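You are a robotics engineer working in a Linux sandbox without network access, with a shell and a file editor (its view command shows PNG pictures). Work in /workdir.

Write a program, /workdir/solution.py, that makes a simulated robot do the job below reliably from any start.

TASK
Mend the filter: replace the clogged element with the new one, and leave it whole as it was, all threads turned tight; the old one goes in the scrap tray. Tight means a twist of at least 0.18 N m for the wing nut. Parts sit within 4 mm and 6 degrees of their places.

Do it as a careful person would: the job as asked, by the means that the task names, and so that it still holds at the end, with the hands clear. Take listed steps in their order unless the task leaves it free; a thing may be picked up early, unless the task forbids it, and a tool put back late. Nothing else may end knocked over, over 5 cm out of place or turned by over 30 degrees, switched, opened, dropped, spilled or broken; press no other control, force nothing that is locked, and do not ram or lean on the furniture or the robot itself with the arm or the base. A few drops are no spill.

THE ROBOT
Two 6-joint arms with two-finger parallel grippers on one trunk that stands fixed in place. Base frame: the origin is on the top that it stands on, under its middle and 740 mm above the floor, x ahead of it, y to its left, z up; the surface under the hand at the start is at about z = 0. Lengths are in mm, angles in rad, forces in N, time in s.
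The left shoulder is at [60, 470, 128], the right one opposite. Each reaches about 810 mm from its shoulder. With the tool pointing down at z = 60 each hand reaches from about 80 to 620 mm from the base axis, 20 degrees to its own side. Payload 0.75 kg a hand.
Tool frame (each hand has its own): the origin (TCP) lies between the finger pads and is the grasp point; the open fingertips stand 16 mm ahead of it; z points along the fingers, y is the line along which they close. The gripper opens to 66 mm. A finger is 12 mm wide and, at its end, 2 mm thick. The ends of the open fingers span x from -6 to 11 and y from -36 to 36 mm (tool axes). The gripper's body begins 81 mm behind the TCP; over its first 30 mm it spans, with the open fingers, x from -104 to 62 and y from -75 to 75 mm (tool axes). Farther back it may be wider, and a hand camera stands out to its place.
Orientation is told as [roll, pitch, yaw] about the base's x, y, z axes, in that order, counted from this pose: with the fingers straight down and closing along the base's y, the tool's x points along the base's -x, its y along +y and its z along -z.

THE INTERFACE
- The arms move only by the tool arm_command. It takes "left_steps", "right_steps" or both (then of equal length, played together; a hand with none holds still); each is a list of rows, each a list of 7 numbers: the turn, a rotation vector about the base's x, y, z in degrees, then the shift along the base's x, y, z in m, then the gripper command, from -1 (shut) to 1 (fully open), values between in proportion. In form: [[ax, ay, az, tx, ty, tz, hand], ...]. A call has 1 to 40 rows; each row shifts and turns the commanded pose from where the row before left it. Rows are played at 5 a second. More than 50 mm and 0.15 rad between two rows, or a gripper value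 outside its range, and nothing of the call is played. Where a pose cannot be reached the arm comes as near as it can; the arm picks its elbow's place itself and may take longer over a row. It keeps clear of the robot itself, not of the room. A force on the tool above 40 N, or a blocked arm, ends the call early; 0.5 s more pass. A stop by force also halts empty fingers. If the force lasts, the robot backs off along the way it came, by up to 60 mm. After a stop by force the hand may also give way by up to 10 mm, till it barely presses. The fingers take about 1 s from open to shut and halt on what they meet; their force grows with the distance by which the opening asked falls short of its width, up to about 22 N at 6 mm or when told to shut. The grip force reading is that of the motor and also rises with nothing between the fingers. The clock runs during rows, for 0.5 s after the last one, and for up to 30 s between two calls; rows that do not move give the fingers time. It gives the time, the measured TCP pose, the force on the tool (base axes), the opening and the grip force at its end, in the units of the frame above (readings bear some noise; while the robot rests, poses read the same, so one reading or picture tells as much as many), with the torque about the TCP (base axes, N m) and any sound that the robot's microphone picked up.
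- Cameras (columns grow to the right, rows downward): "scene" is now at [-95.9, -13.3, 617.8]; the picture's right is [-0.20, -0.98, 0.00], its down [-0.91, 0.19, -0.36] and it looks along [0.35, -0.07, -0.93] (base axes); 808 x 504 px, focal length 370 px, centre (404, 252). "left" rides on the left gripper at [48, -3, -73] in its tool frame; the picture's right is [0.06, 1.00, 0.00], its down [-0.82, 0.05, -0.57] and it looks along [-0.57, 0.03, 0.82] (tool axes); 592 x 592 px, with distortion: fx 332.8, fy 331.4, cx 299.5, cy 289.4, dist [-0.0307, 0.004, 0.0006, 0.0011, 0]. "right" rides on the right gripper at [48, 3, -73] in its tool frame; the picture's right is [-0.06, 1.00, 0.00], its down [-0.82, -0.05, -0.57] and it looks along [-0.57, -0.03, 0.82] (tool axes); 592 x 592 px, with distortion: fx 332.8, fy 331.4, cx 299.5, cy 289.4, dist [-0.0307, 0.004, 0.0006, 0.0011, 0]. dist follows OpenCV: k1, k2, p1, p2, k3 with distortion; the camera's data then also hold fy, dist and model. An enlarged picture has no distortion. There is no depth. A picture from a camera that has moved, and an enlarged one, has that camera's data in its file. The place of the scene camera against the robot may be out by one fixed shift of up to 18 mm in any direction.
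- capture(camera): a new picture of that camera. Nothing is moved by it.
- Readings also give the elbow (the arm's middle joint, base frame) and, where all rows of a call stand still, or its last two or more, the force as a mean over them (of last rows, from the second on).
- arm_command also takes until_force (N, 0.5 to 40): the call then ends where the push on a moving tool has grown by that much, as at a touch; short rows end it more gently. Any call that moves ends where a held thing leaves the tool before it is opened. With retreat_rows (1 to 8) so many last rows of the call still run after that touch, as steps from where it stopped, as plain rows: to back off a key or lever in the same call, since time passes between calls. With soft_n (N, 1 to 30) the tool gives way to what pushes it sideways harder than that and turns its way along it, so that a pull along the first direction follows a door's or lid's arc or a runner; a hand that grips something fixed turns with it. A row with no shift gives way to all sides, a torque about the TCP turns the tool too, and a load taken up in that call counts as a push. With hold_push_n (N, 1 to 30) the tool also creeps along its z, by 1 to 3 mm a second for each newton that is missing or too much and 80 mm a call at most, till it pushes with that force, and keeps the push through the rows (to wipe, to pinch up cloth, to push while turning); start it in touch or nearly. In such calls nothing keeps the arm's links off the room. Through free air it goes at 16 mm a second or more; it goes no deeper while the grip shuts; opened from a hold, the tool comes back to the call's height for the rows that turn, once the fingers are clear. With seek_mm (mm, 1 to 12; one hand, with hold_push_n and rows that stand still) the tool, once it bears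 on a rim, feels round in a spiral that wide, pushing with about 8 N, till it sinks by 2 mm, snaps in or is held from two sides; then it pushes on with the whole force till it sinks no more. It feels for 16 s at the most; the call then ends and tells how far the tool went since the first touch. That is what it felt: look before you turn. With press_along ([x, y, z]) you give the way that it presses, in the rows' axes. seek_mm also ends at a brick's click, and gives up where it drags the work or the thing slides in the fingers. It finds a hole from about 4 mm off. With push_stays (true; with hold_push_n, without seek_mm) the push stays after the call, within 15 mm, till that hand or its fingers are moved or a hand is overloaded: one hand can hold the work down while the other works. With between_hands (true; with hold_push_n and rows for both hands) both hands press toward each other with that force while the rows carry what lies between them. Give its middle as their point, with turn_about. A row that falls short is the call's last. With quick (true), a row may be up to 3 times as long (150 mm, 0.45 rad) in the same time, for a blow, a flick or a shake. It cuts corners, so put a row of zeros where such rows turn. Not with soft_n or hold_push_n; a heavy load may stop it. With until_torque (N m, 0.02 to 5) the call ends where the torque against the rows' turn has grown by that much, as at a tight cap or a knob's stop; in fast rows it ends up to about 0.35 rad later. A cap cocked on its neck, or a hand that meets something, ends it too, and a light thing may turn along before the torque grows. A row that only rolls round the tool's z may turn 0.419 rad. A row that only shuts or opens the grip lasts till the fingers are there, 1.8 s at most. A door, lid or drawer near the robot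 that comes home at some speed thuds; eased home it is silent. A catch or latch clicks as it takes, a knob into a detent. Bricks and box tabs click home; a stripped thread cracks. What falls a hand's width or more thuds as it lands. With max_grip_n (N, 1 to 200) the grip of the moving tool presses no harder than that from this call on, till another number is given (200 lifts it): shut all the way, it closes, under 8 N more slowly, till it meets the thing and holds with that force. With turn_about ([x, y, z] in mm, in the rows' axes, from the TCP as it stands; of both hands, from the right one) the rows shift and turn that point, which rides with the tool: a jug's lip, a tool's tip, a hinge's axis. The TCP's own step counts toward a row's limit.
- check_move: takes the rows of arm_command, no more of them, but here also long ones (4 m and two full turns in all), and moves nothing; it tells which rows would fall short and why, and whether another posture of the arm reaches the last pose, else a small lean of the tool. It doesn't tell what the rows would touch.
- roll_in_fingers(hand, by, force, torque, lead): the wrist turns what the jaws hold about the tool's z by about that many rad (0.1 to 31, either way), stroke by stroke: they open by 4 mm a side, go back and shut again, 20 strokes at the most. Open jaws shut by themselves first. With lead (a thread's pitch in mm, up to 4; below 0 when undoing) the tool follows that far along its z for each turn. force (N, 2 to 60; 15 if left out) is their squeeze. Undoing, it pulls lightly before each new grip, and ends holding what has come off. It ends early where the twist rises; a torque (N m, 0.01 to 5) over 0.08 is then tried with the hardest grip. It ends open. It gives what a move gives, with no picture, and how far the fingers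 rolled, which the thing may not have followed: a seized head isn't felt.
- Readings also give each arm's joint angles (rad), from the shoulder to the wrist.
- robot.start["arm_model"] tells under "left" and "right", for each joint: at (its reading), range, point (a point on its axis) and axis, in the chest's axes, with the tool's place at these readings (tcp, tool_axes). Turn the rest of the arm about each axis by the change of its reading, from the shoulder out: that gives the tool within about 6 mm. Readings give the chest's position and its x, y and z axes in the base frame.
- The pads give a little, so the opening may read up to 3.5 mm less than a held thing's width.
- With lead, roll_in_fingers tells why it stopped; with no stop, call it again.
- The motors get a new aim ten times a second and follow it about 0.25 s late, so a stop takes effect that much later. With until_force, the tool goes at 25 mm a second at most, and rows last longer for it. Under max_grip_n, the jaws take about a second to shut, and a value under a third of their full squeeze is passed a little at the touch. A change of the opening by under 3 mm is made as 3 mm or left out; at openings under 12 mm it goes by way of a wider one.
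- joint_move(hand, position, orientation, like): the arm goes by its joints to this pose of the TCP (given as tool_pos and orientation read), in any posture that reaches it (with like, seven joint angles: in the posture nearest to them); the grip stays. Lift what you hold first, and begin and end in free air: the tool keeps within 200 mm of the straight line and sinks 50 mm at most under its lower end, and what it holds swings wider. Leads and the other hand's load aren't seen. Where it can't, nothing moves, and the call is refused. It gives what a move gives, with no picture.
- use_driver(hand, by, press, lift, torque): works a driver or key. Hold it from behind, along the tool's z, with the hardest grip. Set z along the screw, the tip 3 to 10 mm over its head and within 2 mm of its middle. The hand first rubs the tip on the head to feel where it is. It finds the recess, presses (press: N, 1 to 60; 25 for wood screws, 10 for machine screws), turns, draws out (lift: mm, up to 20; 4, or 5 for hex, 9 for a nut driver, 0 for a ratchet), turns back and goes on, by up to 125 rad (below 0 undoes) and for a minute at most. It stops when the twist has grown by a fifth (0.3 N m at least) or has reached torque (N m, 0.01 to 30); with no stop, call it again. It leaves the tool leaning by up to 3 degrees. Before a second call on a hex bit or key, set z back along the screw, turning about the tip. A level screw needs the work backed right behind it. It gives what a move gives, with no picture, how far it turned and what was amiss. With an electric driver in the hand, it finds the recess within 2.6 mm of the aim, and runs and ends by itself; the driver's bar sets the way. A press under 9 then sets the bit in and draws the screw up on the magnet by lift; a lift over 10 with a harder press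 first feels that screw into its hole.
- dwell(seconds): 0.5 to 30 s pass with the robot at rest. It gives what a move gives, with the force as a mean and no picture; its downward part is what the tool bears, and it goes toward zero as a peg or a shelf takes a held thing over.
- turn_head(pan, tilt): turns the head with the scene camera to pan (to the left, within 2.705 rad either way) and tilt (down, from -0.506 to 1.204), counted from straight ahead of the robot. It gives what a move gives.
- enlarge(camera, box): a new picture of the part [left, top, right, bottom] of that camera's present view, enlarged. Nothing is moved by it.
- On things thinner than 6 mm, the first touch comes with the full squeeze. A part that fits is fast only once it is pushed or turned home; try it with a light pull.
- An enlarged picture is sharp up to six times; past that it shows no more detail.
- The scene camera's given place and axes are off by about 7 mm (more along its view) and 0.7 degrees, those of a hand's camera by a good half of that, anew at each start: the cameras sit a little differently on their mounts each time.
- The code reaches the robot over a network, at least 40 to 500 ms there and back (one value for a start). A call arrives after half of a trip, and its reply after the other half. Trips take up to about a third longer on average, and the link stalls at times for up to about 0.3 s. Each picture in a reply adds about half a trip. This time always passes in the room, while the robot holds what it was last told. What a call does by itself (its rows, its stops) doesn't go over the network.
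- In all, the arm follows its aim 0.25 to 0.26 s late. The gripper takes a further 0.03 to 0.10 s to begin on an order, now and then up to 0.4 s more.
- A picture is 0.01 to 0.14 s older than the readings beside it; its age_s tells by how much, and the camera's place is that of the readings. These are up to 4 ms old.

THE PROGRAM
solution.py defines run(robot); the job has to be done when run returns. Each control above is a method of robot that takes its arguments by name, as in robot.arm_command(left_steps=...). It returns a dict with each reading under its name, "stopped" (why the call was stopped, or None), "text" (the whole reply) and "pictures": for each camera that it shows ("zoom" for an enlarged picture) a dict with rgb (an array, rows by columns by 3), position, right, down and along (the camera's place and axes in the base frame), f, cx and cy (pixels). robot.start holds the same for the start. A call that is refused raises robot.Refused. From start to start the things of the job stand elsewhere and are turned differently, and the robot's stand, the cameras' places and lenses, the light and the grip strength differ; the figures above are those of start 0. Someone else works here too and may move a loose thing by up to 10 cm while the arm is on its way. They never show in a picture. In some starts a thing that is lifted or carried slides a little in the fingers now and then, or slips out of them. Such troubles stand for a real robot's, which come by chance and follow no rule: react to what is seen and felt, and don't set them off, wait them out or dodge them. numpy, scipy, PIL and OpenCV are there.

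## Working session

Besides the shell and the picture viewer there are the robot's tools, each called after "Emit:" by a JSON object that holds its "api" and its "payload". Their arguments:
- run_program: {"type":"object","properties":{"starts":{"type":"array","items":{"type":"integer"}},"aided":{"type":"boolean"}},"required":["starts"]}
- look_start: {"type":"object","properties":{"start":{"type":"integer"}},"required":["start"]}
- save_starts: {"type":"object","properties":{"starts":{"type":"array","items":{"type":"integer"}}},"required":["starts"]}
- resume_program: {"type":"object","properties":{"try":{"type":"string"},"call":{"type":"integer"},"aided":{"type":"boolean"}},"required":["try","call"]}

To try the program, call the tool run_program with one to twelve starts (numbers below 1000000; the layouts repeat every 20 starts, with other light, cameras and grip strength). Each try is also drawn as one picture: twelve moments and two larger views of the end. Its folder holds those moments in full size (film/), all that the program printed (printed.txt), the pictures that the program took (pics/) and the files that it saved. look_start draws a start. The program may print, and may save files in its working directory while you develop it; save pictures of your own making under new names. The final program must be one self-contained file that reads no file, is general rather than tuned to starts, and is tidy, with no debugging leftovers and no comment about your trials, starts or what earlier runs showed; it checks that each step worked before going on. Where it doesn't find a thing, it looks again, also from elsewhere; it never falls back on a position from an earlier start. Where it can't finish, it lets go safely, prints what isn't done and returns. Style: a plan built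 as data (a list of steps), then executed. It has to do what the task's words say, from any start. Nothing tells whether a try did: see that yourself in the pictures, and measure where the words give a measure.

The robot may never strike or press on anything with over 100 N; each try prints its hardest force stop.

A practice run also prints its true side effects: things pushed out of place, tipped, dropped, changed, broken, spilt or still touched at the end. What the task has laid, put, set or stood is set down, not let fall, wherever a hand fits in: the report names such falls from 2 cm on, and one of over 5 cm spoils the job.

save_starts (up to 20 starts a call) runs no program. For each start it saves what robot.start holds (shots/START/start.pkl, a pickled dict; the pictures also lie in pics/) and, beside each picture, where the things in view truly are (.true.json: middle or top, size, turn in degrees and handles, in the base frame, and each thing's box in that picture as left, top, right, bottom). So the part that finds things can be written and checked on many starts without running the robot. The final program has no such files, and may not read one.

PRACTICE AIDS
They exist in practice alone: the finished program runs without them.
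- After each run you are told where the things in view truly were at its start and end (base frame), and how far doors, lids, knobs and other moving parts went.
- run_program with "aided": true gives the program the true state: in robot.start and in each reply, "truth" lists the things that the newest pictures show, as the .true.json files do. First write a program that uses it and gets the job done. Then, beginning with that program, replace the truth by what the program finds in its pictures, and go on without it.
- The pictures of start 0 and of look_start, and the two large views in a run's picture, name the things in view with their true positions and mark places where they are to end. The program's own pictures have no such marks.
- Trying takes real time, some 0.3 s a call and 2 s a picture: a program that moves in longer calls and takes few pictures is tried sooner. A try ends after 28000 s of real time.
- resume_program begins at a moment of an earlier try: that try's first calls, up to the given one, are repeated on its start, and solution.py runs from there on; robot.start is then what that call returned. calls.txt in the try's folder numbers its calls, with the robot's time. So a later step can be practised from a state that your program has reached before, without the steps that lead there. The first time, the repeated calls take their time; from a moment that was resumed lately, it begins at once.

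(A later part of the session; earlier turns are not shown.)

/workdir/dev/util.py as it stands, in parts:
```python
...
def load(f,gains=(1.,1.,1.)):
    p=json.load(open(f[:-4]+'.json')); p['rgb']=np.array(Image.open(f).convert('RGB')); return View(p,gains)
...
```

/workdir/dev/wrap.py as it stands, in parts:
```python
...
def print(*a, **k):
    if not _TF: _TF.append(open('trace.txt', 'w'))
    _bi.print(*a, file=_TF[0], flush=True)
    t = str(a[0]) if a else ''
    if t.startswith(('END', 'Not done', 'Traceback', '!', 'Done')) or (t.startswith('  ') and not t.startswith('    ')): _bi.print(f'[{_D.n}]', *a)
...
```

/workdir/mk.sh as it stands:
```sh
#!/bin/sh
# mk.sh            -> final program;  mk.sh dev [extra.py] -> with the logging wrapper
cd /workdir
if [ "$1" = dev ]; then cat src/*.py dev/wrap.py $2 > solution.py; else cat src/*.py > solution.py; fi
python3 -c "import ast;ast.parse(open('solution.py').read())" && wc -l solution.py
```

```bash
cd /workdir && cat src/70_job.py src/90_main.py
```

```text
# ---------------------------------------------------------------- the job

HEAD_POSES = ((0.0, 1.0), (-0.55, 1.1), (0.55, 1.1), (-1.5, 1.05), (1.5, 1.05))
FIXTURE_YAWS = np.radians(np.arange(-90, 90, 15))
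THREAD_LENGTH = 8.0
TIGHT = 0.18
FIRM = 2 * TIGHT
MOST_STROKES = 30


class Job:
    def __init__(self, robot):
        self.link = Link(robot)
        self.hands = [Hand(self.link, side) for side in ("right", "left")]
        self.bench = Bench(self.link, self.hands)

    # -------- getting about

    def cross(self, hand, goal):
        """Takes a hand up, over whatever stands between, and down to a pose."""
        hand.resting = False
        stopped = hand.through(self.bench.crossing(hand, goal))
        self.feel_grip(hand)
        if stopped and np.linalg.norm(hand.pose.p - goal.p) > 25:
            raise Trouble("the hand met something on its way")
        hand.make_command_known()

    def rest(self, hand):
        if not hand.resting:
            pose = tool_pose(hand.shoulder * [1, 0.92, 0] + [150, 0, 350] + hand.offset, hand.inwards * np.pi / 4)
            if self.bench.filter is None:
                hand.jump(hand.posture(pose)[0])
            else:
                self.cross(hand, pose)
            hand.resting = True

    def travel(self, hand, goal):
        for other in self.hands:
            if other is not hand:
                self.rest(other)
        self.cross(hand, goal)

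    def let_go(self, hand, opening=FULL_OPENING):
        """Opens the fingers and draws them back, clear of what they held."""
        hand.set_opening(opening)
        hand.held = None
        hand.go(hand.pose.shifted(hand.pose.z * -38), step=10, free=False)
        hand.make_command_known()
        if opening < FULL_OPENING:
            hand.set_opening(FULL_OPENING)

    # -------- looking

    def head_cameras(self):
        """Yields the head's camera from one head pose after another, with the hands out of its sight."""
        self.stand_clear()
        for pan, tilt in HEAD_POSES:
            self.bench.turn_head(pan, tilt)
            yield self.bench.scene_view

    def all_cameras(self):
        """After the head's camera, yields that of each hand from above the filter, looking this way and that."""
        yield from self.head_cameras()
        centre = self.bench.filter.p
        for hand in sorted(self.hands, key=lambda hand: hand.reach_to(centre)):
            place = hand.shoulder * LEVEL + unit((centre - hand.shoulder) * LEVEL) * min(hand.reach_to(centre) - 60, 420)
            for turn in (0.0, 1.3, 2.6, -1.3, -2.6):
                self.travel(hand, tool_pose(place + UP * 290, hand.bearing(centre) + turn))
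                yield hand.view

    def find_fixture(self, shape, colour, yaws, **options):
        """Searches the table for something that is no part of the job's. Returns its pose, or None."""
        rests = [[standing(np.zeros(3), yaw) for yaw in yaws]]
        pose, share = best_of((found for camera in self.head_cameras()
                               for found in self.bench.search_table(camera, shape, colour, rests, **options)), GOOD_SHARE)
        return pose if share > GOOD_SHARE else None

    def find_tray(self):
        found = self.find_fixture(TRAY, "red", FIXTURE_YAWS)
        if found is None:
            raise Trouble("the scrap tray is not to be seen")
        self.bench.tray = standing(found.p * LEVEL, found.yaw)

    def find(self, part):
        """Searches for a part whose place is not known."""
        if part.place is None:
            pose, share = best_of((found for camera in self.all_cameras()
                                   for found in self.bench.search_part(camera, part)), SURE_SHARE)
            if share < FAIR_SHARE:
                part.misses = []
                raise Trouble(f"the {part.name} is not to be seen")
            self.bench.note(part, pose)

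    def pin(self, hand, doubt, part=None):
        """Corrects a hand's pose by how its camera sees the filter's base. Returns the picture."""
        bench = self.bench
        doubt = doubt if hand.knows_filter else 45
        points = np.vstack([bench.filter(all_points(BASE)), bench.filter.p + UP * (STUD_TOP + 10)])
        view = hand.look(np.vstack([points, hand.load(hand.held.envelope)]) if hand.held else points, doubt)
        bodies = bench.with_filter(part, part.pose) if part else [(bench.filter_shape(), bench.filter)]
        starts = [bench.filter] + [bench.filter.shifted(shift) for shift in lathe((24, 0), sides=6) if doubt > 30]
        found, share = locate(view, bodies + hand.bodies, 0, starts, doubt, [15, 15, 15, doubt / 9, doubt / 9, 4], UP * 70)
        if share < FAIR_SHARE:
            hand.knows_filter = False
            raise Trouble("the filter is not seen from the hand")
        hand.correct(bench.filter @ found.inv)
        for other in self.hands:
            if not other.knows_filter:
                other.offset = hand.offset.copy()
        hand.knows_filter = True
        return view.taken_from(hand.pose @ hand.lens)

    def sight(self, hand, part, doubt):
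        """Looks where a part is, which is within doubt mm of where it was."""
        bench, in_filter = self.bench, part.place == "filter"
        if in_filter:
            view = self.pin(hand, doubt, part)
            starts = [standing(part.pose.p, yaw) for yaw in part.yaws]
            found, share = locate(view, bench.with_filter(part, part.pose) + hand.bodies, 1, starts, 3,
                                  [0.7, 0.7, 4, 1, 1, 15], part.middle)
        else:
            view = hand.look(part.pose(part.envelope), doubt + 6)
            bodies, own = bench.among_others(view, part.loose_shape, part.pose)
            finds = (locate(view, bodies + hand.bodies, own, group, doubt, [15, 15, 8, 3, 3, 15], part.middle)
                     for group in [[part.pose]] + (part.rests(part.underside(part.pose)) if doubt > 10 else []))
            found, share = best_of(((pose, bench.credit(part, view, pose, share)) for pose, share in finds), SURE_SHARE)
        if share < (0.35 if in_filter else FAIR_SHARE):
            part.misses.append(part.pose(part.middle))
            part.forget()
            raise Trouble(f"the {part.name} is not where it was")
        bench.note(part, found)
        if not in_filter:
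            rise, ray = (part.grip_point(part.pose) - part.grip_point(found))[2], part.grip_point(found) - view.camera.p
            bench.note(part, found.shifted(ray / ray[2] * (rise if part.fallen else hand.trim_height(rise))))

    def feel_grip(self, hand):
        """Makes sure that the fingers still hold their part, and have not shut on air or on the stud."""
        part = hand.held
        if part and hand.opening < max(SHUT, hand.grip_width - 15):
            hand.held, part.retakes = None, 4
            part.forget()
            raise Trouble(f"the {part.name} has slipped out of the fingers")

    def check_grip(self, hand, view=None):
        self.feel_grip(hand)
        hand.see_load(view or hand.look(hand.load(hand.held.envelope), 10))

    def is_bare(self, hand, spot):
        ring = spot + lathe(*[(radius, 0) for radius in np.arange(5, hand.held.radius + 20, 6)], sides=24)
        view = hand.look(np.vstack([ring, hand.load(hand.held.envelope)]), 8)
        self.check_grip(hand, view)
        pixels = view.project(ring)
        pixels = pixels[view.shows(pixels)]
        pixels = pixels[~covered(view, hand.bodies, 15)[tuple(pixels.astype(int).T[::-1])]]
        return len(pixels) < 10 or np.mean(shade(view.sample(pixels[None]), "green") > 0.2) > 0.9

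    # -------- taking

    def approach(self, part, grip):
        """Brings the fingers down around a part, or behind it if they are to be shut."""
        if grip is None:
            self.bench.failed_grips.clear()
            part.forget()
            raise Trouble(f"the {part.name} is out of reach")
        hand, planned, point = grip.hand, part.pose, part.grip_point(part.pose)
        top = planned(all_points(part.shape))[:, 2].max() - grip.pose.p[2]
        above = (STUD_TOP - grip.pose.p[2] if part.place == "filter" else top) + (55 if hand.knows_filter else 70)
        back = grip.pose.z * LEVEL * (-1.5 if grip.pose.R[2, 0] < 0 else 0)
        self.bench.failed_grips.append(grip)
        self.travel(hand, grip.pose.shifted((UP + back) * above))
        hand.find_lens()
        stages = [(top + 26, 30, (2.0, 4.0)), (0, 10, (1.0, 1.5)), (0, 6, (1.0, 1.5))]
        for rise, doubt, near in stages if grip.opening else stages[:2]:
            self.sight(hand, part, doubt)
            shift, alike = part.grip_point(part.pose) - point, planned.z @ part.pose.z
            turn = wrap(part.pose.yaw - planned.yaw, np.pi) if part.winged or abs(planned.z[2]) < 0.9 else 0.0
            if part.place != "filter" and (np.linalg.norm(shift) > 30 or abs(turn) > 0.5
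                                           or (abs(alike) if part.two_ended else alike) < 0.85):
                raise Trouble(f"the {part.name} lies otherwise than thought")
            goal = grip.pose.turned(rot(UP * turn), point).shifted(shift + UP * rise)
            if rise == 0 and hand.opening > grip.opening + 3:
                hand.set_opening(grip.opening)
            if rise == 0 and hand.pose.p[2] > goal.p[2] + 12 and not hand.ease_to(goal, stride=9):
                raise Trouble(f"the fingers do not get down beside the {part.name}")
            hand.settle(goal, *near, step=10)
        self.bench.failed_grips.clear()
        return hand

    def pinch(self, hand, part):
        """Shuts the fingers with the arm relaxed, so that it does not creep meanwhile."""
        hand.relax()
        hand.set_opening(0)
        if not part.fills(hand.opening):
            raise Trouble(f"the fingers did not shut on the {part.name}")

    def lift(self, hand, part, gripped_at, last_lean):
        rise = STUD_TOP + 12 - part.pose.p[2] if part.place == "filter" else 30
        hand.hold(part, gripped_at, last_lean)
        hand.go(gripped_at.shifted(UP * rise), step=7, free=False)
        self.check_grip(hand)

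    def take(self, part, grip):
        hand = self.approach(part, grip)
        if part.fallen and part.small:
            hand.go(hand.pose.shifted(-UP * 4), step=2, free=False)
        self.pinch(hand, part)
        self.lift(hand, part, hand.pose, grip.last_lean)
        return hand

    def nudge(self, part):
        """Pushes a part out of a tight spot, and looks where it has got to."""
        start, push = self.bench.way_out(part)
        hand = self.approach(part, start)
        part.forget()
        hand.go(hand.pose.shifted(push), step=5, free=False, until_force=20)
        self.let_go(hand, 0)
        self.find(part)

    def pick_up(self, part):
        """Takes a part so that it can go to its goal; if need be, first frees it, stands it up or passes it on."""
        for _ in range(8):
            grip = self.bench.way_on(part, part.pose)
            if grip and not part.fallen:
                return self.take(part, grip)
            grip = grip or self.bench.any_grip(part)
            if grip:
                self.set_aside(self.take(part, grip))
            else:
                self.nudge(part)
        raise Trouble(f"the {part.name} cannot be brought to its place")

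    # -------- putting

    def hover_over_goal(self, hand, height):
        """Carries the held part to so many mm above its goal."""
        part = hand.held
        best = self.bench.handiest(hand, part, part.tool_poses(self.bench.goal_of(part), hand.lean, True))
        if best is None:
            raise Trouble(f"there is no room to put the {part.name} down")
        self.travel(hand, best[1].shifted(UP * height))

    def set_down(self, hand, spot):
        part, pose = hand.held, hand.laying(spot, hand.pose.yaw)
        hand.settle(pose.shifted(UP * 14), 4, 4, step=15)
        touched = any(hand.touch_down(pose.shifted(-UP * depth)) for depth in (14, 28, 42))
        self.feel_grip(hand)
        if not touched or hand.pose.p[2] > pose.p[2] + 12:
            raise Trouble(f"the {part.name} did not come down on its place")
        self.bench.note(part, hand.load)
        self.let_go(hand)
        if hand.lean in ALL_LEANS:
            self.sight(hand, part, 12)

    def set_aside(self, hand):
        """Puts the held part on a bare spot of the table, if possible one from which it can go on."""
        for _ in range(4):
            landing = self.bench.landing(hand, onward=True) or self.bench.landing(hand, onward=False)
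            if landing is None:
                self.bench.bad_spots.clear()
                break
            spot, pose = landing
            self.bench.bad_spots.append(spot)
            self.travel(hand, pose.shifted(UP * 80))
            if self.is_bare(hand, spot):
                self.set_down(hand, spot)
                self.bench.bad_spots.pop()
                return
        raise Trouble(f"there is no free place for the {hand.held.name}")

    def line_up(self, hand, height):
        """Holds the part upright on the stud's axis, with its foot at a height."""
        place = self.bench.filter.p + UP * height
        for _ in range(5):
            self.check_grip(hand, self.pin(hand, 12))
            load = hand.load
            if apart(load(UP * hand.held.hollow), place) < 0.6 and abs(load.p[2] - height) < 2.5 and load.tilt < 1.5:
                return
            hand.settle(hand.holding_at(place), 0.5, 2.0, step=8)

    def slide_on(self, hand):
        """Lowers the held part over the stud until it stands on its seat, or the nut on its thread."""
        part = hand.held
        seat = self.bench.seat_of(part).p + UP * THREAD_LENGTH * part.winged

        def lowered():
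            hand.ease_to(hand.holding_at(seat - UP * 4))
            self.feel_grip(hand)
            return hand.load.p[2] < seat[2] + 3

        def felt_into_place():
            hand.send([], still=3, hold_push_n=8, seek_mm=3, press_along=[0, 0, -1])
            down = lowered()
            self.check_grip(hand, self.pin(hand, 12))
            return down and hand.load.tilt < 10

        self.hover_over_goal(hand, STUD_TOP + 20 - part.seat)
        for _ in range(3):
            for height in sorted({STUD_TOP + 6, STUD_TOP + 6 - part.hollow}, reverse=True):
                self.line_up(hand, height)
            if lowered() or felt_into_place():
                return self.bench.note(part, standing(seat, hand.load.yaw))
            hand.go(hand.pose.shifted(UP * (STUD_TOP + 8 - hand.load.p[2])), step=7, free=False)
        raise Trouble(f"the {part.name} does not go down over the stud")

    # -------- turning the nut

    def reach_for_nut(self, nut):
        return self.approach(nut, self.bench.route(nut, nut.pose, None, [0]))

    def grip_hub(self, hand, nut, way):
        """Rolls the open fingers to where a half turn that way begins, and shuts them between the wings."""
        middle = -way * hand.roll_sign * np.pi / 2
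        for _ in range(3):
            self.sight(hand, nut, 6)
            square = wrap(nut.pose.yaw + np.pi / 2 - hand.pose.yaw, np.pi) * hand.roll_sign + hand.joints[5]
            by = (middle + wrap(square - middle + 0.15 * np.sign(middle), np.pi) - 0.15 * np.sign(middle)
                  - hand.joints[5]) * hand.roll_sign
            if abs(by) < 0.3:
                break
            hand.roll(by)
        hand.settle(tool_pose(nut.grip_point(nut.pose), hand.pose.yaw + by), 1.2, 1.5, step=6)
        self.pinch(hand, nut)
        hand.relax()

    def roll_back(self, hand, way):
        hand.set_opening(FULL_OPENING)
        hand.make_command_known()
        hand.roll(-way * np.pi)

    def twist_home(self, hand, friction):
        """Turns the gripped nut on in small steps until it is firm; tells whether it is."""
        for _ in range(24):
            if hand.twist - friction > FIRM or -hand.joints[5] * hand.roll_sign > ROLL_LIMIT - 0.03:
                break
            hand.turn_on(-0.05)
        return hand.twist - friction > FIRM

    # -------- the steps of the plan

    def ready_cameras(self):
        for hand in self.hands:
            self.rest(hand)
            for _ in range(3):
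                hand.find_lens()
                if hand.lens_share > SURE_SHARE:
                    break
                hand.roll(hand.inwards * 0.7)

    def survey(self):
        bench, cover = self.bench, self.bench.parts["cover"]
        self.stand_clear()
        bench.filter = bench.leaflet = None
        for part in bench.parts.values():
            part.forget()
        cover_on = placed(cover.shape, standing(UP * cover.seat))
        found = self.find_fixture(BASE + cover_on, "blue", FIXTURE_YAWS, marked=cover_on)
        if found is None:
            raise Trouble("the filter is not to be seen")
        bench.scene_shift = bench.scene_shift - UP * found.p[2]
        bench.filter = standing(found.p * LEVEL, found.yaw)
        for name in ("clogged element", "spring", "cover", "wing nut"):
            bench.note(bench.parts[name], bench.seat_of(bench.parts[name]))
        bench.overview = next(self.head_cameras())()
        bench.leaflet = self.find_fixture(LEAFLET, "paper", np.radians(np.arange(-40, 41, 10)), beyond=found.p[0])
        self.find_tray()
        self.find(bench.parts["new element"])

    def unscrew(self, nut):
        """Turns the nut until it rises no more and follows a light pull, then puts it aside."""
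        self.find(nut)
        if nut.place != "filter":
            return
        hand, heights = self.reach_for_nut(nut), []
        for _ in range(MOST_STROKES):
            self.grip_hub(hand, nut, 1)
            heights.append(nut.pose.p[2] - nut.seat)
            if len(heights) > 3 and heights[-1] > THREAD_LENGTH / 2 and heights[-1] - heights[-4] < 0.9:
                gripped_at = hand.pose
                if hand.ease_to(gripped_at.shifted(UP * 11)) and hand.pull < 11:
                    self.lift(hand, nut, gripped_at, 0)
                    return self.set_aside(hand)
                hand.relax()
            hand.roll(np.pi)
            self.roll_back(hand, 1)
        raise Trouble("the wing nut does not come free")

    def take_off(self, part):
        self.find(part)
        if part.place == "filter":
            self.set_aside(self.take(part, self.bench.any_grip(part)))

    def scrap(self, part):
        bench = self.bench
        self.find_tray()
        self.find(part)
        part.retakes -= 1
        if part.place == "tray" and (part.retakes < 0 or not bench.any_grip(part)):
            return
        hand = self.pick_up(part)
        self.hover_over_goal(hand, 80)
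        view = hand.look(bench.tray(all_points(TRAY)), 80)
        self.check_grip(hand, view)
        found, share = locate(view, [(TRAY, bench.tray)] + hand.bodies, 0, [bench.tray], 80, [20, 20, 8, 2, 2, 15], UP * 30)
        if share < 0.4:
            raise Trouble("the scrap tray is not where it was")
        bench.tray = standing(found.p * LEVEL, found.yaw)
        hand.settle(hand.holding_at(bench.tray.p + UP * 60), 4, 8)
        self.set_down(hand, bench.goal_of(part).p)
        if part.place != "tray":
            raise Trouble(f"the {part.name} is not in the scrap tray")

    def fit(self, part):
        self.find(part)
        if part.place != "filter":
            hand = self.pick_up(part)
            self.slide_on(hand)
            self.let_go(hand)
            self.sight(hand, part, 8)
        if not part.seated and not part.winged:
            self.take_off(part)
            raise Trouble(f"the {part.name} was not down on its seat")

    def tighten(self, nut):
        self.fit(nut)
        hand, free_twists = self.reach_for_nut(nut), [0.15]
        for _ in range(MOST_STROKES):
            self.grip_hub(hand, nut, -1)
            if not hand.roll(-np.pi, rate=0.15, until_torque=TIGHT):
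                free_twists.append(hand.twist)
            elif self.twist_home(hand, np.median(free_twists)) and abs(hand.opening - nut.width) < 6:
                break
            self.roll_back(hand, -1)
        else:
            raise Trouble("the wing nut does not get tight")
        self.let_go(hand)
        self.sight(hand, nut, 8)
        if not nut.seated:
            raise Trouble("the wing nut is stuck above its seat")

    def stand_clear(self):
        for hand in self.hands:
            self.rest(hand)

    # -------- when something has gone wrong

    def make_safe(self):
        """Puts what is held on the table, and opens the fingers."""
        for hand in self.hands:
            if hand.held:
                self.set_aside(hand)
            elif hand.opening < FULL_OPENING - 2:
                self.let_go(hand, hand.opening + 12)

    def let_go_where_it_is(self):
        """Lowers what is still held onto whatever is under it."""
        for hand in self.hands:
            if hand.held:
                hand.touch_down(hand.pose.shifted(-UP * (hand.held.underside(hand.load)[2] + 10)))
                self.let_go(hand)


# ---------------------------------------------------------------- the plan

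ATTEMPTS = 10
PLAN = [
    ("get the hands' cameras ready", Job.ready_cameras, []),
    ("look over the bench", Job.survey, []),
    ("unscrew the wing nut", Job.unscrew, ["wing nut"]),
    ("take the cover off", Job.take_off, ["cover"]),
    ("take the spring off", Job.take_off, ["spring"]),
    ("put the clogged element in the scrap tray", Job.scrap, ["clogged element"]),
    ("fit the new element", Job.fit, ["new element"]),
    ("put the spring back", Job.fit, ["spring"]),
    ("put the cover back", Job.fit, ["cover"]),
    ("put the wing nut on", Job.fit, ["wing nut"]),
    ("tighten the wing nut", Job.tighten, ["wing nut"]),
    ("take the hands clear", Job.stand_clear, []),
]


def carry_out(job, action, names, first=Job.make_safe):
    """Tries a step until it has worked; tells whether it has."""
    for _ in range(ATTEMPTS):
        try:
            first(job)
            action(job, *(job.bench.parts[name] for name in names))
            return True
        except Trouble as trouble:
            print(f"  {trouble}")
    return False


def run(robot):
    job = Job(robot)
    for number, (title, action, names) in enumerate(PLAN):
        print(title)
        if not carry_out(job, action, names):
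            print("Not done: " + "; ".join(title for title, _, _ in PLAN[number:]))
            if not carry_out(job, Job.stand_clear, []):
                carry_out(job, Job.stand_clear, [], first=Job.let_go_where_it_is)
            return
    print("Done: the filter is mended.")
```

```bash
cd /workdir && sh mk.sh && cat dev/wrap.py dev/x_drop.py && cat dev/env.py | head -150 && ls runs | tail -5 && ls /tmp/*.pkl /tmp/*.py
```

```text
1814 solution.py


# ================= DEV WRAPPER
import pickle as _pk, sys as _sys, os as _os, time as _time, traceback as _tb, copy as _copy
np.set_printoptions(precision=1, suppress=True, linewidth=200)
exec(open('/workdir/dev/util.py').read())
np.set_printoptions(precision=1, suppress=True, linewidth=200)
import builtins as _bi
_TF = []
def print(*a, **k):
    if not _TF: _TF.append(open('trace.txt', 'w'))
    _bi.print(*a, file=_TF[0], flush=True)
    t = str(a[0]) if a else ''
    if t.startswith(('END', 'Not done', 'Traceback', '!', 'Done')) or (t.startswith('  ') and not t.startswith('    ')): _bi.print(f'[{_D.n}]', *a)
class _D: n = 0; log = []; job = None; k = 0; fits = []; t = 0; truth = {}
class _Robot:
    def __init__(s, r): s.r = r; s.start = r.start; s.Refused = r.Refused
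    def __getattr__(s, name):
        def f(**k):
            _D.n += 1
            r = getattr(s.r, name)(**k)
            _D.t = r.get('t', _D.t)
            rec = {a: b for a, b in r.items() if a != 'pictures'}
            rec.update(n=_D.n, name=name, args=k); _D.log.append(rec)
            for t in r.get('truth') or []:
                if 'centre' in t: _D.truth[t['name']] = (_D.n, t)
            if r.get('stopped') or 'seek_mm' in k or 'out of reach' in r.get('text', ''):
                h = 'left' if 'left_steps' in k or k.get('hand') == 'left' else 'right'
                print(f'    [{_D.n}] STOP', r.get('stopped'), '|', [l for l in r['text'].split('\n') if not l.startswith(('t:', 'left', 'right', 'chest', 'head', 'stopped'))], r.get(h + '_tool_pos'), r.get(h + '_contact_force'), r.get(h + '_moment'))
            return r
        return f
_locate = locate
_TN = {'wing nut': 'wing nut', 'cover': 'filter cover', 'spring': 'hold-down spring', 'new element': 'new element', 'clogged element': 'clogged element'}
def _truth(name):
    n, t = _D.truth.get(_TN.get(name, name), (None, None))
    return '' if t is None else f"TRUE[{n}] {t['centre'][:2]} z{t['foot_top_z']} yaw{t['yaw']} tilt{t['tilt']}"
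def locate(view, bodies, own, starts, doubt, slack, pivot):
    t0 = _time.time()
    pose, share = _locate(view, bodies, own, starts, doubt, slack, pivot)
    fr = _sys._getframe(1)
    while fr.f_code.co_name in ('<genexpr>', 'best_of'): fr = fr.f_back
    who = fr.f_code.co_name; part = fr.f_locals.get('part') or (fr.f_locals['self'].held if who == 'see_load' else None)
    part = part or next((p for p in _D.job.bench.parts.values() if p.loose_shape is bodies[own][0]), None)
    name = part.name if part is not None and who != 'pin' else ''
    d = pose(pivot) - starts[0](pivot)
    print(f'    [{_D.n}] {_D.t:.0f}s {who} {name} share {share:.2f} moved {d} at {pose.p} tilt {np.degrees(pose.z[:2]) if pose.tilt < 30 or pose.tilt > 150 else round(pose.tilt)} yaw {np.degrees(pose.yaw):.0f}', _truth(name), f'({_time.time()-t0:.1f}s)')
    B = list(bodies); B[own] = (B[own][0], pose); _D.k += 1
    _os.makedirs('dbg', exist_ok=True)
    im = overlay(view, B, [own]); cv2.putText(im, f'{_D.n} {who} {name} {share:.2f}', (3, 18), 0, 0.6, (255, 255, 0), 2)
    cv2.imwrite(f'dbg/{_D.n:04d}_{_D.k:03d}_{who}.jpg', im[..., ::-1], [1, 88])
    _D.fits.append(dict(n=_D.n, who=who, name=name, cam=(view.camera.R, view.camera.p), gains=view.gains, own=own, doubt=doubt, slack=slack, pivot=pivot,
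        starts=[(s.R, s.p) for s in starts], pose=(pose.R, pose.p), share=share,
        bodies=[([(s.points.astype(np.float32), s.colour, s.weight, s.facing) for s in S], (P.R, P.p)) for S, P in bodies]))
    return pose, share
def _trace(cls, name, after=None):
    f = getattr(cls, name)
    def g(self, *a, **k):
        r = f(self, *a, **k)
        if after: after(self, a, k, r)
        return r
    setattr(cls, name, g)
def _show(h, what):
    print(f'    [{_D.n}] {_D.t:.0f}s {what} {h.side[0]} at {h.pose.p} yaw {np.degrees(h.pose.yaw):.0f} J6 {h.joints[5]:.2f} o {h.opening} F {h.reading("contact_force")} M {h.reading("moment").tolist()}',
          f'load {h.load.p} {np.degrees(h.load.z[:2])}' if h.held else '', 'off', h.offset, 'sag', (h.sag * 1000).round().astype(int))
_trace(Hand, 'settle', lambda s, a, k, r: _show(s, f'settle miss {s.pose.p - a[0].p}'))
_trace(Hand, 'touch_down', lambda s, a, k, r: _show(s, f'touch_down {r}'))
_trace(Hand, 'ease_to', lambda s, a, k, r: _show(s, f'ease_to {r} miss {s.pose.p - a[0].p}'))
_trace(Hand, 'set_opening', lambda s, a, k, r: _show(s, f'opening'))
_trace(Job, 'cross', lambda s, a, k, r: _show(a[0], f'cross miss {a[0].pose.p - a[1].p}'))
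_trace(Hand, 'roll', lambda s, a, k, r: _show(s, f'roll {a[0]:.1f} {r}'))
_trace(Hand, 'turn_on', lambda s, a, k, r: print(f'    [{_D.n}] turn_on J6 {s.joints[5]:.3f} M {s.twist} o {s.opening}'))
_trace(Job, 'twist_home', lambda s, a, k, r: print(f'! twist_home {r} M {a[0].twist} friction {a[1]:.2f}'))
_trace(Bench, 'route', lambda s, a, k, r: a[1] is a[0].pose and print('    route', a[0].name, a[1].p, f'tilt {a[1].tilt:.0f} yaw {np.degrees(a[1].yaw):.0f}', a[2] and a[2].p, r and (r.hand.side, r.last_lean, round(np.degrees(r.pose.yaw)))))
_trace(Bench, 'landing', lambda s, a, k, r: print('    landing', k, r and (r[0], a[0].lean, round(np.degrees(r[1].yaw)))))
_trace(Bench, 'way_out', lambda s, a, k, r: print('! way_out', a[0].name, a[0].pose(a[0].middle), r[0] and (r[0].hand.side, r[0].pose.p, round(180 - r[0].pose.tilt), round(np.degrees(r[0].pose.yaw))), r[1]))
_init = Job.__init__
def _i(self, robot): _init(self, robot); _D.job = self
Job.__init__ = _i
_carry = carry_out
def _snap(job):
    H = [{k: v for k, v in h.__dict__.items() if k in ('lens', 'lens_share', 'gains', 'skew', 'offset', 'trim', 'in_hand', 'gripped', 'grip_width', 'lean', 'knows_filter', 'resting', 'sag', 'command', 'command_known', 'grip')} for h in job.hands]
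    enc = lambda v: ('POSE', v.R, v.p) if isinstance(v, Pose) else v
    return dict(hands=[{k: _copy.deepcopy(enc(v)) for k, v in h.items()} for h in H], held=[h.held and h.held.name for h in job.hands],
        bench={k: _copy.deepcopy(enc(v)) for k, v in job.bench.__dict__.items() if k in ('filter', 'tray', 'leaflet', 'head', 'scene_shift', 'gains', 'bad_spots')},
        parts={n: {k: _copy.deepcopy(enc(v)) for k, v in p.__dict__.items() if k in ('place', 'pose')} for n, p in job.bench.parts.items()},
        state={k: v for k, v in job.link.state.items() if k != 'pictures'})
_D.snaps = {}
def carry_out(job, action, names, **kw):
    k = [i for i, s in enumerate(PLAN) if s[1] is action and s[2] == names][0]
    print(f'=== STEP {k} at call {_D.n}, t={_D.t}'); _D.snaps[k] = (_D.n, _snap(job))
    return _carry(job, action, names, **kw)
def restore(robot, run_name, step):
    """A job in the state that an earlier run had before a step."""
    S = _pk.load(open(f'/workdir/runs/{run_name}/snaps.pkl', 'rb')); n, s = S['snaps'][step]; _D.n = n
    start = dict(s['state']); start['pictures'] = S['pictures']; start.update({k: v for k, v in robot.start.items() if k != 'pictures'})
    robot.start = start
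    job = Job(robot); dec = lambda v: Pose(v[1], v[2]) if isinstance(v, tuple) and len(v) == 3 and isinstance(v[0], str) else v
    for h, d, held in zip(job.hands, s['hands'], s['held']):
        h.__dict__.update({k: dec(v) for k, v in d.items()}); h.held = held and job.bench.parts[held]
    job.bench.__dict__.update({k: dec(v) for k, v in s['bench'].items()})
    for n, d in s['parts'].items(): job.bench.parts[n].__dict__.update({k: dec(v) for k, v in d.items()})
    for p in job.bench.parts.values():
        if p.pose is None: p.place = None
    if S['overview']:
        v = View.__new__(View); v.__dict__.update(S['overview']); v.rgb = v.rgb.astype(np.float32); v.camera = Pose(*v.camera); job.bench.overview = v
    return job
_run = run
def run(robot):
    r = _Robot(robot); t0 = _time.time(); c0 = _time.process_time()
    try: (dev_run if 'dev_run' in globals() else _run)(r)
    except Exception: print(_tb.format_exc())
    finally:
        print(f'END calls {_D.n} sim {_D.t} real {_time.time()-t0:.0f} cpu {_time.process_time()-c0:.0f}')
        _pk.dump(_D.log, open('log.pkl', 'wb')); _pk.dump(_D.fits, open('fits.pkl', 'wb'))
        ov = _D.job and _D.job.bench.overview
        _D.job and _D.snaps.setdefault('end', (_D.n, _snap(_D.job)))
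        _pk.dump(dict(snaps=_D.snaps, pictures=r.start.get('pictures'), overview=ov and {**ov.__dict__, 'rgb': ov.rgb.astype(np.float16), 'camera': (ov.camera.R, ov.camera.p)}), open('snaps.pkl', 'wb'))

# practice only: lets each part fall once on its way
_cross0 = Job.cross
class _F: done = set(); rng = None; names = ('wing nut', 'cover', 'spring', 'new element', 'clogged element'); p = 0.6
def _cross(self, hand, goal):
    if _F.rng is None: _F.rng = np.random.default_rng(int(abs(self.link.robot.start['left_tool_pos'][0]) * 1000 + abs(self.link.robot.start['right_tool_pos'][1]) * 77) + 5)
    part = hand.held
    if part and part.name in _F.names and part.name not in _F.done and apart(hand.pose.p, goal.p) > 110:
        _F.done.add(part.name)
        if _F.rng.random() < _F.p:
            way = self.bench.crossing(hand, goal)
            ok = [k for k in range(2, len(way) - 1) if apart(hand.forward(way[k])[0].p + hand.offset, self.bench.filter.p) > 95] or [len(way) - 2]
            k = _F.rng.choice(ok)
            way = way[:k + 1]; way[-1] = way[-1] + np.array([0, 0, 0, _F.rng.uniform(-0.4, 0.4), _F.rng.uniform(-0.5, 0.5), 0])
            hand.through(way)
            print(f'! DROP {part.name} from {hand.load.p}')
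            hand.set_opening(66); hand.set_opening(0)
            hand.resting = False
            self.feel_grip(hand)
    return _cross0(self, hand, goal)
Job.cross = _cross
import glob
for _f in sorted(glob.glob('/workdir/src/*.py')): exec(open(_f).read())
exec(open('/workdir/dev/util.py').read())
029_start111
029_start113
029_start114
029_start117
029_start119
/tmp/an.py
/tmp/bad0.pkl
/tmp/bad1.pkl
/tmp/bias.py
/tmp/c.py
/tmp/c1.py
/tmp/c2.py
/tmp/cases0.pkl
/tmp/cases1.pkl
/tmp/coverviews.pkl
/tmp/e1.py
/tmp/e2.py
/tmp/e3.py
/tmp/ed.py
/tmp/ev.pkl
/tmp/f1.py
/tmp/f2.py
/tmp/f3.py
/tmp/k1.py
/tmp/k10.py
/tmp/k2.py
/tmp/k3.py
/tmp/k4.py
/tmp/k5.py
/tmp/k6.py
/tmp/k7.py
/tmp/k8.py
/tmp/k9.py
/tmp/lost.py
/tmp/m.py
/tmp/mont.py
/tmp/nut9.py
/tmp/nutev.py
/tmp/nutev2.py
/tmp/nutset.pkl
/tmp/nutset.py
/tmp/ov.py
/tmp/p0.py
/tmp/p1.py
/tmp/p2.py
/tmp/p3.py
/tmp/p4.py
/tmp/pinev.py
/tmp/pull.py
/tmp/q1.py
/tmp/s1.py
/tmp/s1b.py
/tmp/s2.py
/tmp/s3.py
/tmp/s4.py
/tmp/s4_0.pkl
/tmp/s4_1.pkl
/tmp/s5.py
/tmp/s6.py
/tmp/s7.py
/tmp/sk.py
/tmp/sm.py
/tmp/td.py
/tmp/tip.py
/tmp/v1.py
/tmp/zo.py
/tmp/zs.py
```

```bash
cd /workdir && cat dev/util.py && cat /tmp/ed.py && cat tools/tr.sh && python3 - <<'E'
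import pickle, numpy as np
ev=pickle.load(open('/tmp/ev.pkl','rb'))
seen=set()
for e in ev:
    key=(e[0],tuple(np.round(np.array(e[3])/25)))
    if key in seen: continue
    seen.add(key)
    print(e[0],e[1],e[2],np.round(e[3]),np.round(e[4],2),np.round(e[5],2),str(e[6])[:150].replace('\n',' | '))
E
```

```text
import json,pickle,glob,os,sys
from PIL import Image
np.set_printoptions(precision=2,suppress=True,linewidth=200)
def load(f,gains=(1.,1.,1.)):
    p=json.load(open(f[:-4]+'.json')); p['rgb']=np.array(Image.open(f).convert('RGB')); return View(p,gains)
def overlay(v,bodies,owns=None,sc=1,crop=None):
    im=np.clip(v.rgb,0,255).astype(np.uint8); im=cv2.resize(im,None,fx=sc,fy=sc,interpolation=cv2.INTER_CUBIC)
    for o in (owns if owns is not None else range(len(bodies))):
        for s,pl,n in outline_points(v,bodies,o):
            px=v.project(bodies[o][1](pl)); off,cl=find_borders(v,px,n,s.colour,3)
            for u,ok in zip((px+0.5)*sc-0.5,(cl>0.3)&(abs(off)<1.5)):
                cv2.circle(im,tuple(np.round(u*8).astype(int)),6,(255,0,255) if ok else (255,0,0),-1,cv2.LINE_AA,3)
    if crop is not None:
        c=np.array(crop)*sc; im=im[int(max(c[1],0)):int(c[3]),int(max(c[0],0)):int(c[2])]
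    return im
def sheet(ims,cols,out='/tmp/a.png',labels=None):
    h=max(i.shape[0] for i in ims); w=max(i.shape[1] for i in ims); rows=-(-len(ims)//cols)
    M=np.zeros((h*rows,w*cols,3),np.uint8)
    for k,i in enumerate(ims):
        i=np.ascontiguousarray(i)
        if labels: cv2.putText(i,str(labels[k]),(3,14),0,0.45,(255,255,0),1,cv2.LINE_AA)
        M[k//cols*h:k//cols*h+i.shape[0],k%cols*w:k%cols*w+i.shape[1]]=i
    Image.fromarray(M).save(out)
def calibrate(views,poses,build,d,free,rounds=4,reach=4,prior=3.0,posefree=True):
    """views[i] sees build(d,i) (list of solids) at poses[i]; fits dims and poses together"""
    from scipy.optimize import least_squares
    from scipy.sparse import lil_matrix
    d=dict(d); d0=dict(d)
    for it in range(rounds):
        rows=[];rhs=[];W=[];n=len(free)+6*len(views)
        for i,v in enumerate(views):
            S=build(d,i); Sd=[build({**d,k:d[k]+0.05},i) for k in free]
            for s,pl,nm in outline_points(v,[(S,poses[i])],0):
                si=[j for j,x in enumerate(S) if x is s][0]
                # locate each sample between two vertices
                hull=cv2.convexHull(v.project(poses[i](s.points)).astype(np.float32),returnPoints=False)[:,0]
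                A=s.points[hull];Bv=s.points[np.roll(hull,-1)];e=Bv-A
                lam=np.clip(np.einsum('nkc,kc->nk',pl[:,None]-A,e)/(np.sum(e*e,1)+1e-9),0,1)
                k=np.argmin(np.linalg.norm(A+lam[...,None]*e-pl[:,None],axis=2),1); l=lam[np.arange(len(pl)),k][:,None]
                px=v.project(poses[i](pl)); off,cl=find_borders(v,px,nm,s.colour,reach)
                Jm=np.zeros((len(pl),n))
                for j in range(len(free)):
                    P=Sd[j][si].points; q=P[hull[k]]*(1-l)+P[np.roll(hull,-1)[k]]*l
                    Jm[:,j]=np.sum((v.project(poses[i](q))-px)*nm,1)/0.05
                for j in range(6):
                    x=np.zeros(6);x[j]=0.01
                    Jm[:,len(free)+6*i+j]=np.sum((v.project(poses[i].turned(rot(np.radians(x[3:])),poses[i].p).shifted(x[:3])(pl))-px)*nm,1)/0.01
                rows.append(Jm);rhs.append(off);W.append(ramp(cl,0.2,0.5)*s.weight/(1+(off/(reach/4))**2))
        Jm=np.vstack(rows);r=np.concatenate(rhs);W=np.concatenate(W)
        reg=np.r_[np.full(len(free),1/prior**2),np.tile(1/np.array(posefree if not isinstance(posefree,bool) else [30,30,30,10,10,10],float)**2,len(views))]
        x=np.linalg.solve((Jm.T*W)@Jm+np.diag(reg),(Jm.T*W)@r-np.r_[[(d[k]-d0[k])/prior**2 for k in free],np.zeros(6*len(views))])
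        for j,k in enumerate(free): d[k]+=x[j]
        for i in range(len(views)):
            y=x[len(free)+6*i:][:6]; poses[i]=poses[i].turned(rot(np.radians(y[3:])),poses[i].p).shifted(y[:3])
    print('rms',np.sqrt(np.sum(W*r*r)/W.sum()).round(2),{k:round(float(d[k]),2) for k in free})
    return d
def looks(run):
    """(view, record, number) of every logged picture of a run"""
    files={}
    for f in sorted(glob.glob(f'runs/{run}/pics/*.json')):
        if 'true' in f: continue
        j=json.load(open(f)); files.setdefault((os.path.basename(f)[4:-5].split('_')[-1],tuple(np.round(j['position'],1)),round(j['f'],1),round(j.get('age_s',0),3)),[]).append(f[:-5]+'.png')
    out={}
    for rec in pickle.load(open(f'runs/{run}/log.pkl','rb')):
        for c,p in rec['pictures'].items():
            k=(c,tuple(np.round(p['position'],1)),round(p['f'],1),round(p.get('age_s',0),3))
            if files.get(k):
                f=files[k].pop(0); out[int(os.path.basename(f).split('_')[0])]=(f,rec)
    return out
def seen(f,rec,gains=(1.,1.,1.)):
    v=load(f,gains)
    if 'cam' in rec: v.camera=Pose(*rec['cam'])
    return v
def refits(run, who=None, name=None):
    """(view, record, bodies, starts) of the logged fits of a run"""
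    L=[r['n'] for r in pickle.load(open(f'/workdir/runs/{run}/log.pkl','rb')) if r['name'] in ('capture','enlarge')]
    F=sorted([f for f in glob.glob(f'/workdir/runs/{run}/pics/*.png') if not os.path.basename(f).startswith('000')], key=lambda f:int(os.path.basename(f).split('_')[0]))
    pic=dict(zip(L,F))
    for r in pickle.load(open(f'/workdir/runs/{run}/fits.pkl','rb')):
        if (who and r['who'] not in who) or (name and r['name']!=name) or r['n'] not in pic: continue
        v=load(pic[r['n']],r['gains']); v.camera=Pose(*r['cam'])
        B=[([Solid(p.astype(float),c,w,f) for p,c,w,f in S],Pose(*P)) for S,P in r['bodies']]
        yield v,r,B,[Pose(*s) for s in r['starts']]
def sub(f, a, b, n=1):
    p='/workdir/src/'+f; s=open(p).read()
    assert s.count(a)==n, (f, s.count(a), a)
    open(p,'w').write(s.replace(a,b))
#!/bin/sh
# tr.sh run from to [grep -v pattern]
awk -v a=$2 -v b=$3 '{ if (match($0,/\[[0-9]+\]/)) n=substr($0,RSTART+1,RLENGTH-2)+0; if (n>=a && n<=b) print }' /workdir/runs/$1/trace.txt | grep -v "${4:-zzzz}" | sed -e 's/ sag \[.*//' -e 's/ (0\.[0-9]s)//' -e 's/  */ /g' -e "s/the force on the tool changed by as much as was asked; the commanded pose now lies on the row's line, as far along as the tool got/UF/" -e 's/stopped in //' | cut -c1-${W:-210}
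010_start7 67 right [195.   5. 177.] [-0.   -0.01 -1.76] [1.29 0.5  0.   1.02 0.   1.63 3.05] right hand out of reach, approached as far as the arm can: row 16 (row 16: joint 6 at its end (1 is at the shoulder); short by 1.0 mm and 0.07 rad)
011_start8 13 left [294.  98. 169.] [0.07 0.01 2.08] [0.98 0.28 0.   1.4  0.07 1.46 3.05] left hand out of reach, approached as far as the arm can: row 6 (row 6: joint 6 at its end (1 is at the shoulder); short by 1.0 mm and 0.314 rad)
017_start4 277 right [260.   7. 183.] [-0.1   0.2   1.39] [ 1.23  0.92  0.    0.26 -0.16  2.14 -0.25] right hand out of reach, approached as far as the arm can: row 3 (row 3: the arm is stretched; short by 7.0 mm and 0.017 rad)
018_start6 79 right [ 167. -171.   82.] [ 0.03 -0.78  1.18] [ 1.23 -0.32  0.    2.66 -0.19  0.03  0.22] right hand out of reach, approached as far as the arm can: row 30 (row 30: the arm can't take that pose from this posture; short by 7.0 mm and 0.0 rad
018_start6 93 right [ 168. -171.  128.] [-0.27 -0.93  1.52] [ 1.26 -0.48  0.    2.69  1.15 -0.07 -1.3 ] right hand out of reach, approached as far as the arm can: row 19 (row 19: the arm can't take that pose from this posture; short by 6.0 mm and 0.07 ra
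018_start6 111 right [ 169. -169.  141.] [-0.94 -0.03  2.78] [ 1.22 -0.51  0.    2.64 -2.96 -0.07  1.42] right hand out of reach, approached as far as the arm can: row 6 (row 6: the arm can't take that pose from this posture; short by 3.0 mm and 0.035 rad
019_start3 188 left [ 39.  90. 178.] [ 0.07  0.06 -2.14] [ 1.67  0.09  0.    1.63 -0.09  1.44 -0.46] left hand out of reach, approached as far as the arm can: row 7 (row 7: the arm would meet the robot's body; short by 6.0 mm and 0.017 rad)
019_start3 189 left [ 29.  99. 172.] [ 0.08  0.04 -2.19] [ 1.7   0.05  0.    1.7  -0.09  1.39 -0.48] left hand out of reach, approached as far as the arm can: row 3 (row 3: the arm would meet the robot's body; short by 9.0 mm and 0.017 rad)
021_start16 130 right [ 215. -130.  257.] [-0.38  0.26  0.13] [1.14 0.38 0.   1.03 0.01 2.19 0.96] right hand out of reach, approached as far as the arm can: row 4 (row 4: joint 5 at its end (1 is at the shoulder); short by 4.0 mm and 0.0 rad)
022_start24 570 right [ 88. -54. 137.] [-0.38 -0.32  0.9 ] [ 1.73  0.27  0.    1.6  -0.49  1.39  1.02] right hand out of reach, approached as far as the arm can: row 25 (row 25: the arm would meet the robot's body; short by 27.0 mm and 0.07 rad)
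022_start6 392 left [ 11. -82. 122.] [ 0.14 -0.02 -1.47] [ 1.71  0.8   0.    0.69 -0.14  1.67  0.23] left hand out of reach, approached as far as the arm can: row 23 (row 23: the arm would meet the robot's body; short by 13.0 mm and 0.07 rad)
022_start6 619 left [-49. 374.  87.] [-0.01  0.74 -2.06] [ 2.24 -0.04  0.    2.32  0.13  1.59  0.13] left hand out of reach, approached as far as the arm can: row 16 (row 16: the arm would meet the robot's body; short by 26.0 mm and 0.035 rad)
022_start6 637 left [-36. 362.  82.] [-0.05  0.68 -2.  ] [ 2.12 -0.08  0.    2.35  0.13  1.54  0.09] left hand out of reach, approached as far as the arm can: row 5 (row 5: the arm would meet the robot's body; short by 5.0 mm and 0.017 rad)
022_start6 638 left [-33. 360.  89.] [-0.06  0.64 -1.98] [ 2.09 -0.13  0.    2.36  0.13  1.54  0.09] left hand out of reach, approached as far as the arm can: row 2 (row 2: the arm would meet the robot's body; short by 7.0 mm and 0.035 rad)
022_start7 499 right [-45. 139. 120.] [-0.07  0.68 -2.47] [ 1.93  0.8   0.    0.84 -0.65  1.25 -1.78] right hand out of reach, approached as far as the arm can: row 5 (row 5: the arm would meet the robot's body; short by 4.0 mm and 0.035 rad)
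023_start36 439 left [109.   1.  75.] [-0.02  0.85  2.09] [ 1.65  0.21  0.    2.1  -1.41  0.46 -1.33] left hand out of reach, approached as far as the arm can: row 2 (row 2: the arm would meet the robot's body; short by 7.0 mm and 0.017 rad)
029_start100 496 right [-13. -83. 115.] [-0.05  0.06 -2.48] [ 1.77  0.13  0.    1.8  -0.03  1.14 -2.02] right hand out of reach, approached as far as the arm can: row 28 (row 28: the arm would meet the robot's body; short by 20.0 mm and 0.087 rad)
029_start100 501 right [-31. -69.  68.] [-0.07  0.42 -1.1 ] [1.7  0.1  0.   2.07 0.35 0.63 2.54] right hand out of reach, approached as far as the arm can: row 2 (row 2: the arm would meet the robot's body; short by 8.0 mm and 0.0 rad)
029_start100 851 right [ 79.  36. 204.] [-0.54 -0.34  1.34] [ 1.77  0.45  0.    1.15 -0.63  1.51  0.55] right hand out of reach, approached as far as the arm can: row 32 (row 32: the arm would meet the robot's body; short by 21.0 mm and 0.105 rad)
029_start102 298 right [ 48. -58.  53.] [ 0.01  0.77 -0.52] [1.26 0.27 0.   2.05 1.01 0.92 1.1 ] right hand out of reach, approached as far as the arm can: row 1 (row 1: the arm would meet the robot's body; short by 5.0 mm and 0.0 rad)
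029_start105 1036 left [ 36. 279.  57.] [-0.02 -0.89 -0.48] [ 2.52 -0.09  0.    2.64 -0.84  1.23  2.6 ] left hand out of reach, approached as far as the arm can: row 11 (row 11: the arm would meet the robot's body; short by 3.0 mm and 0.017 rad)
029_start105 1127 right [ 71. -23.  64.] [-0.03 -0.04  0.43] [ 1.57  0.4   0.    1.57 -0.05  1.18  1.16] right hand out of reach, approached as far as the arm can: row 2 (row 2: the arm would meet the robot's body; short by 6.0 mm and 0.0 rad)
029_start105 1130 left [ 56. -18. 101.] [0.03 0.05 0.47] [1.56 0.5  0.   1.29 0.05 1.36 2.01] left hand out of reach, approached as far as the arm can: row 26 (row 26: the arm would meet the robot's body; short by 19.0 mm and 0.017 rad)
029_start105 1148 right [ 60. -21.  86.] [-0.03 -0.04  0.45] [ 1.6   0.38  0.    1.52 -0.05  1.25  1.17] right hand out of reach, approached as far as the arm can: row 26 (row 26: the arm would meet the robot's body; short by 15.0 mm and 0.0 rad)
029_start105 1218 right [74. 24. 52.] [-0.04 -0.02  0.88] [ 1.56  0.57  0.    1.32 -0.05  1.26  0.7 ] right hand out of reach, approached as far as the arm can: row 3 (row 3: the arm would meet the robot's body; short by 6.0 mm and 0.0 rad)
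029_start105 1231 right [72. 26. 34.] [ 0.04  0.02 -2.25] [ 1.56  0.59  0.    1.35 -0.05  1.2  -2.45] right hand out of reach, approached as far as the arm can: row 2 (row 2: the arm would meet the robot's body; short by 4.0 mm and 0.0 rad)
029_start111 261 left [ 68. 288.  42.] [-0.02  0.78  3.08] [ 2.21 -0.04  0.    2.57 -0.67  1.2  -0.55] left hand out of reach, approached as far as the arm can: row 2 (row 2: the arm would meet the robot's body; short by 3.0 mm and 0.0 rad)
029_start111 489 left [ 30. 197.  41.] [ 0.02  0.77 -1.36] [1.58 0.43 0.   1.83 0.13 1.64 0.17] left hand out of reach, approached as far as the arm can: row 1 (row 1: the arm would meet the robot's body; short by 8.0 mm and 0.07 rad)
029_start117 597 left [  8. -89.  43.] [-0.02  0.01 -1.86] [ 1.66  0.86  0.    0.84  0.02  1.46 -0.21] left hand out of reach, approached as far as the arm can: row 2 (row 2: the arm would meet the robot's body; short by 6.0 mm and 0.0 rad)
029_start117 686 right [ 140. -333.   69.] [-0.01  0.19 -0.06] [ 0.86 -0.44  0.    2.57  0.16  1.14  0.83] right hand out of reach, approached as far as the arm can: row 2 (row 2: the arm would meet the robot's body; short by 5.0 mm and 0.0 rad)
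029_start117 691 right [ 154. -334.   58.] [ 0.01 -0.07  3.12] [ 0.9  -0.44  0.    2.6   0.06  1.03 -2.25] right hand out of reach, approached as far as the arm can: row 3 (row 3: the arm would meet the robot's body; short by 10.0 mm and 0.0 rad)
029_start119 349 left [ 25. 318.  96.] [0.1  0.8  3.05] [ 2.54 -0.24  0.    2.53 -0.56  1.47 -0.5 ] left hand out of reach, approached as far as the arm can: row 3 (row 3: the arm would meet the robot's body; short by 5.0 mm and 0.0 rad)
029_start119 483 left [-21. 334.  92.] [0.08 0.86 2.79] [ 2.83 -0.15  0.    2.5  -0.56  1.5  -0.45] left hand out of reach, approached as far as the arm can: row 2 (row 2: the arm would meet the robot's body; short by 4.0 mm and 0.017 rad)
029_start119 492 left [-30. 339.  93.] [0.1  0.82 2.8 ] [ 2.86 -0.16  0.    2.49 -0.53  1.49 -0.44] left hand out of reach, approached as far as the arm can: row 2 (row 2: the arm would meet the robot's body; short by 3.0 mm and 0.0 rad)
029_start119 506 left [-91. 357.  99.] [0.1  0.74 2.9 ] [ 2.92 -0.04  0.    2.28 -0.4   1.55 -0.36] left hand out of reach, approached as far as the arm can: row 3 (row 3: the arm would meet the robot's body; short by 7.0 mm and 0.0 rad)
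```

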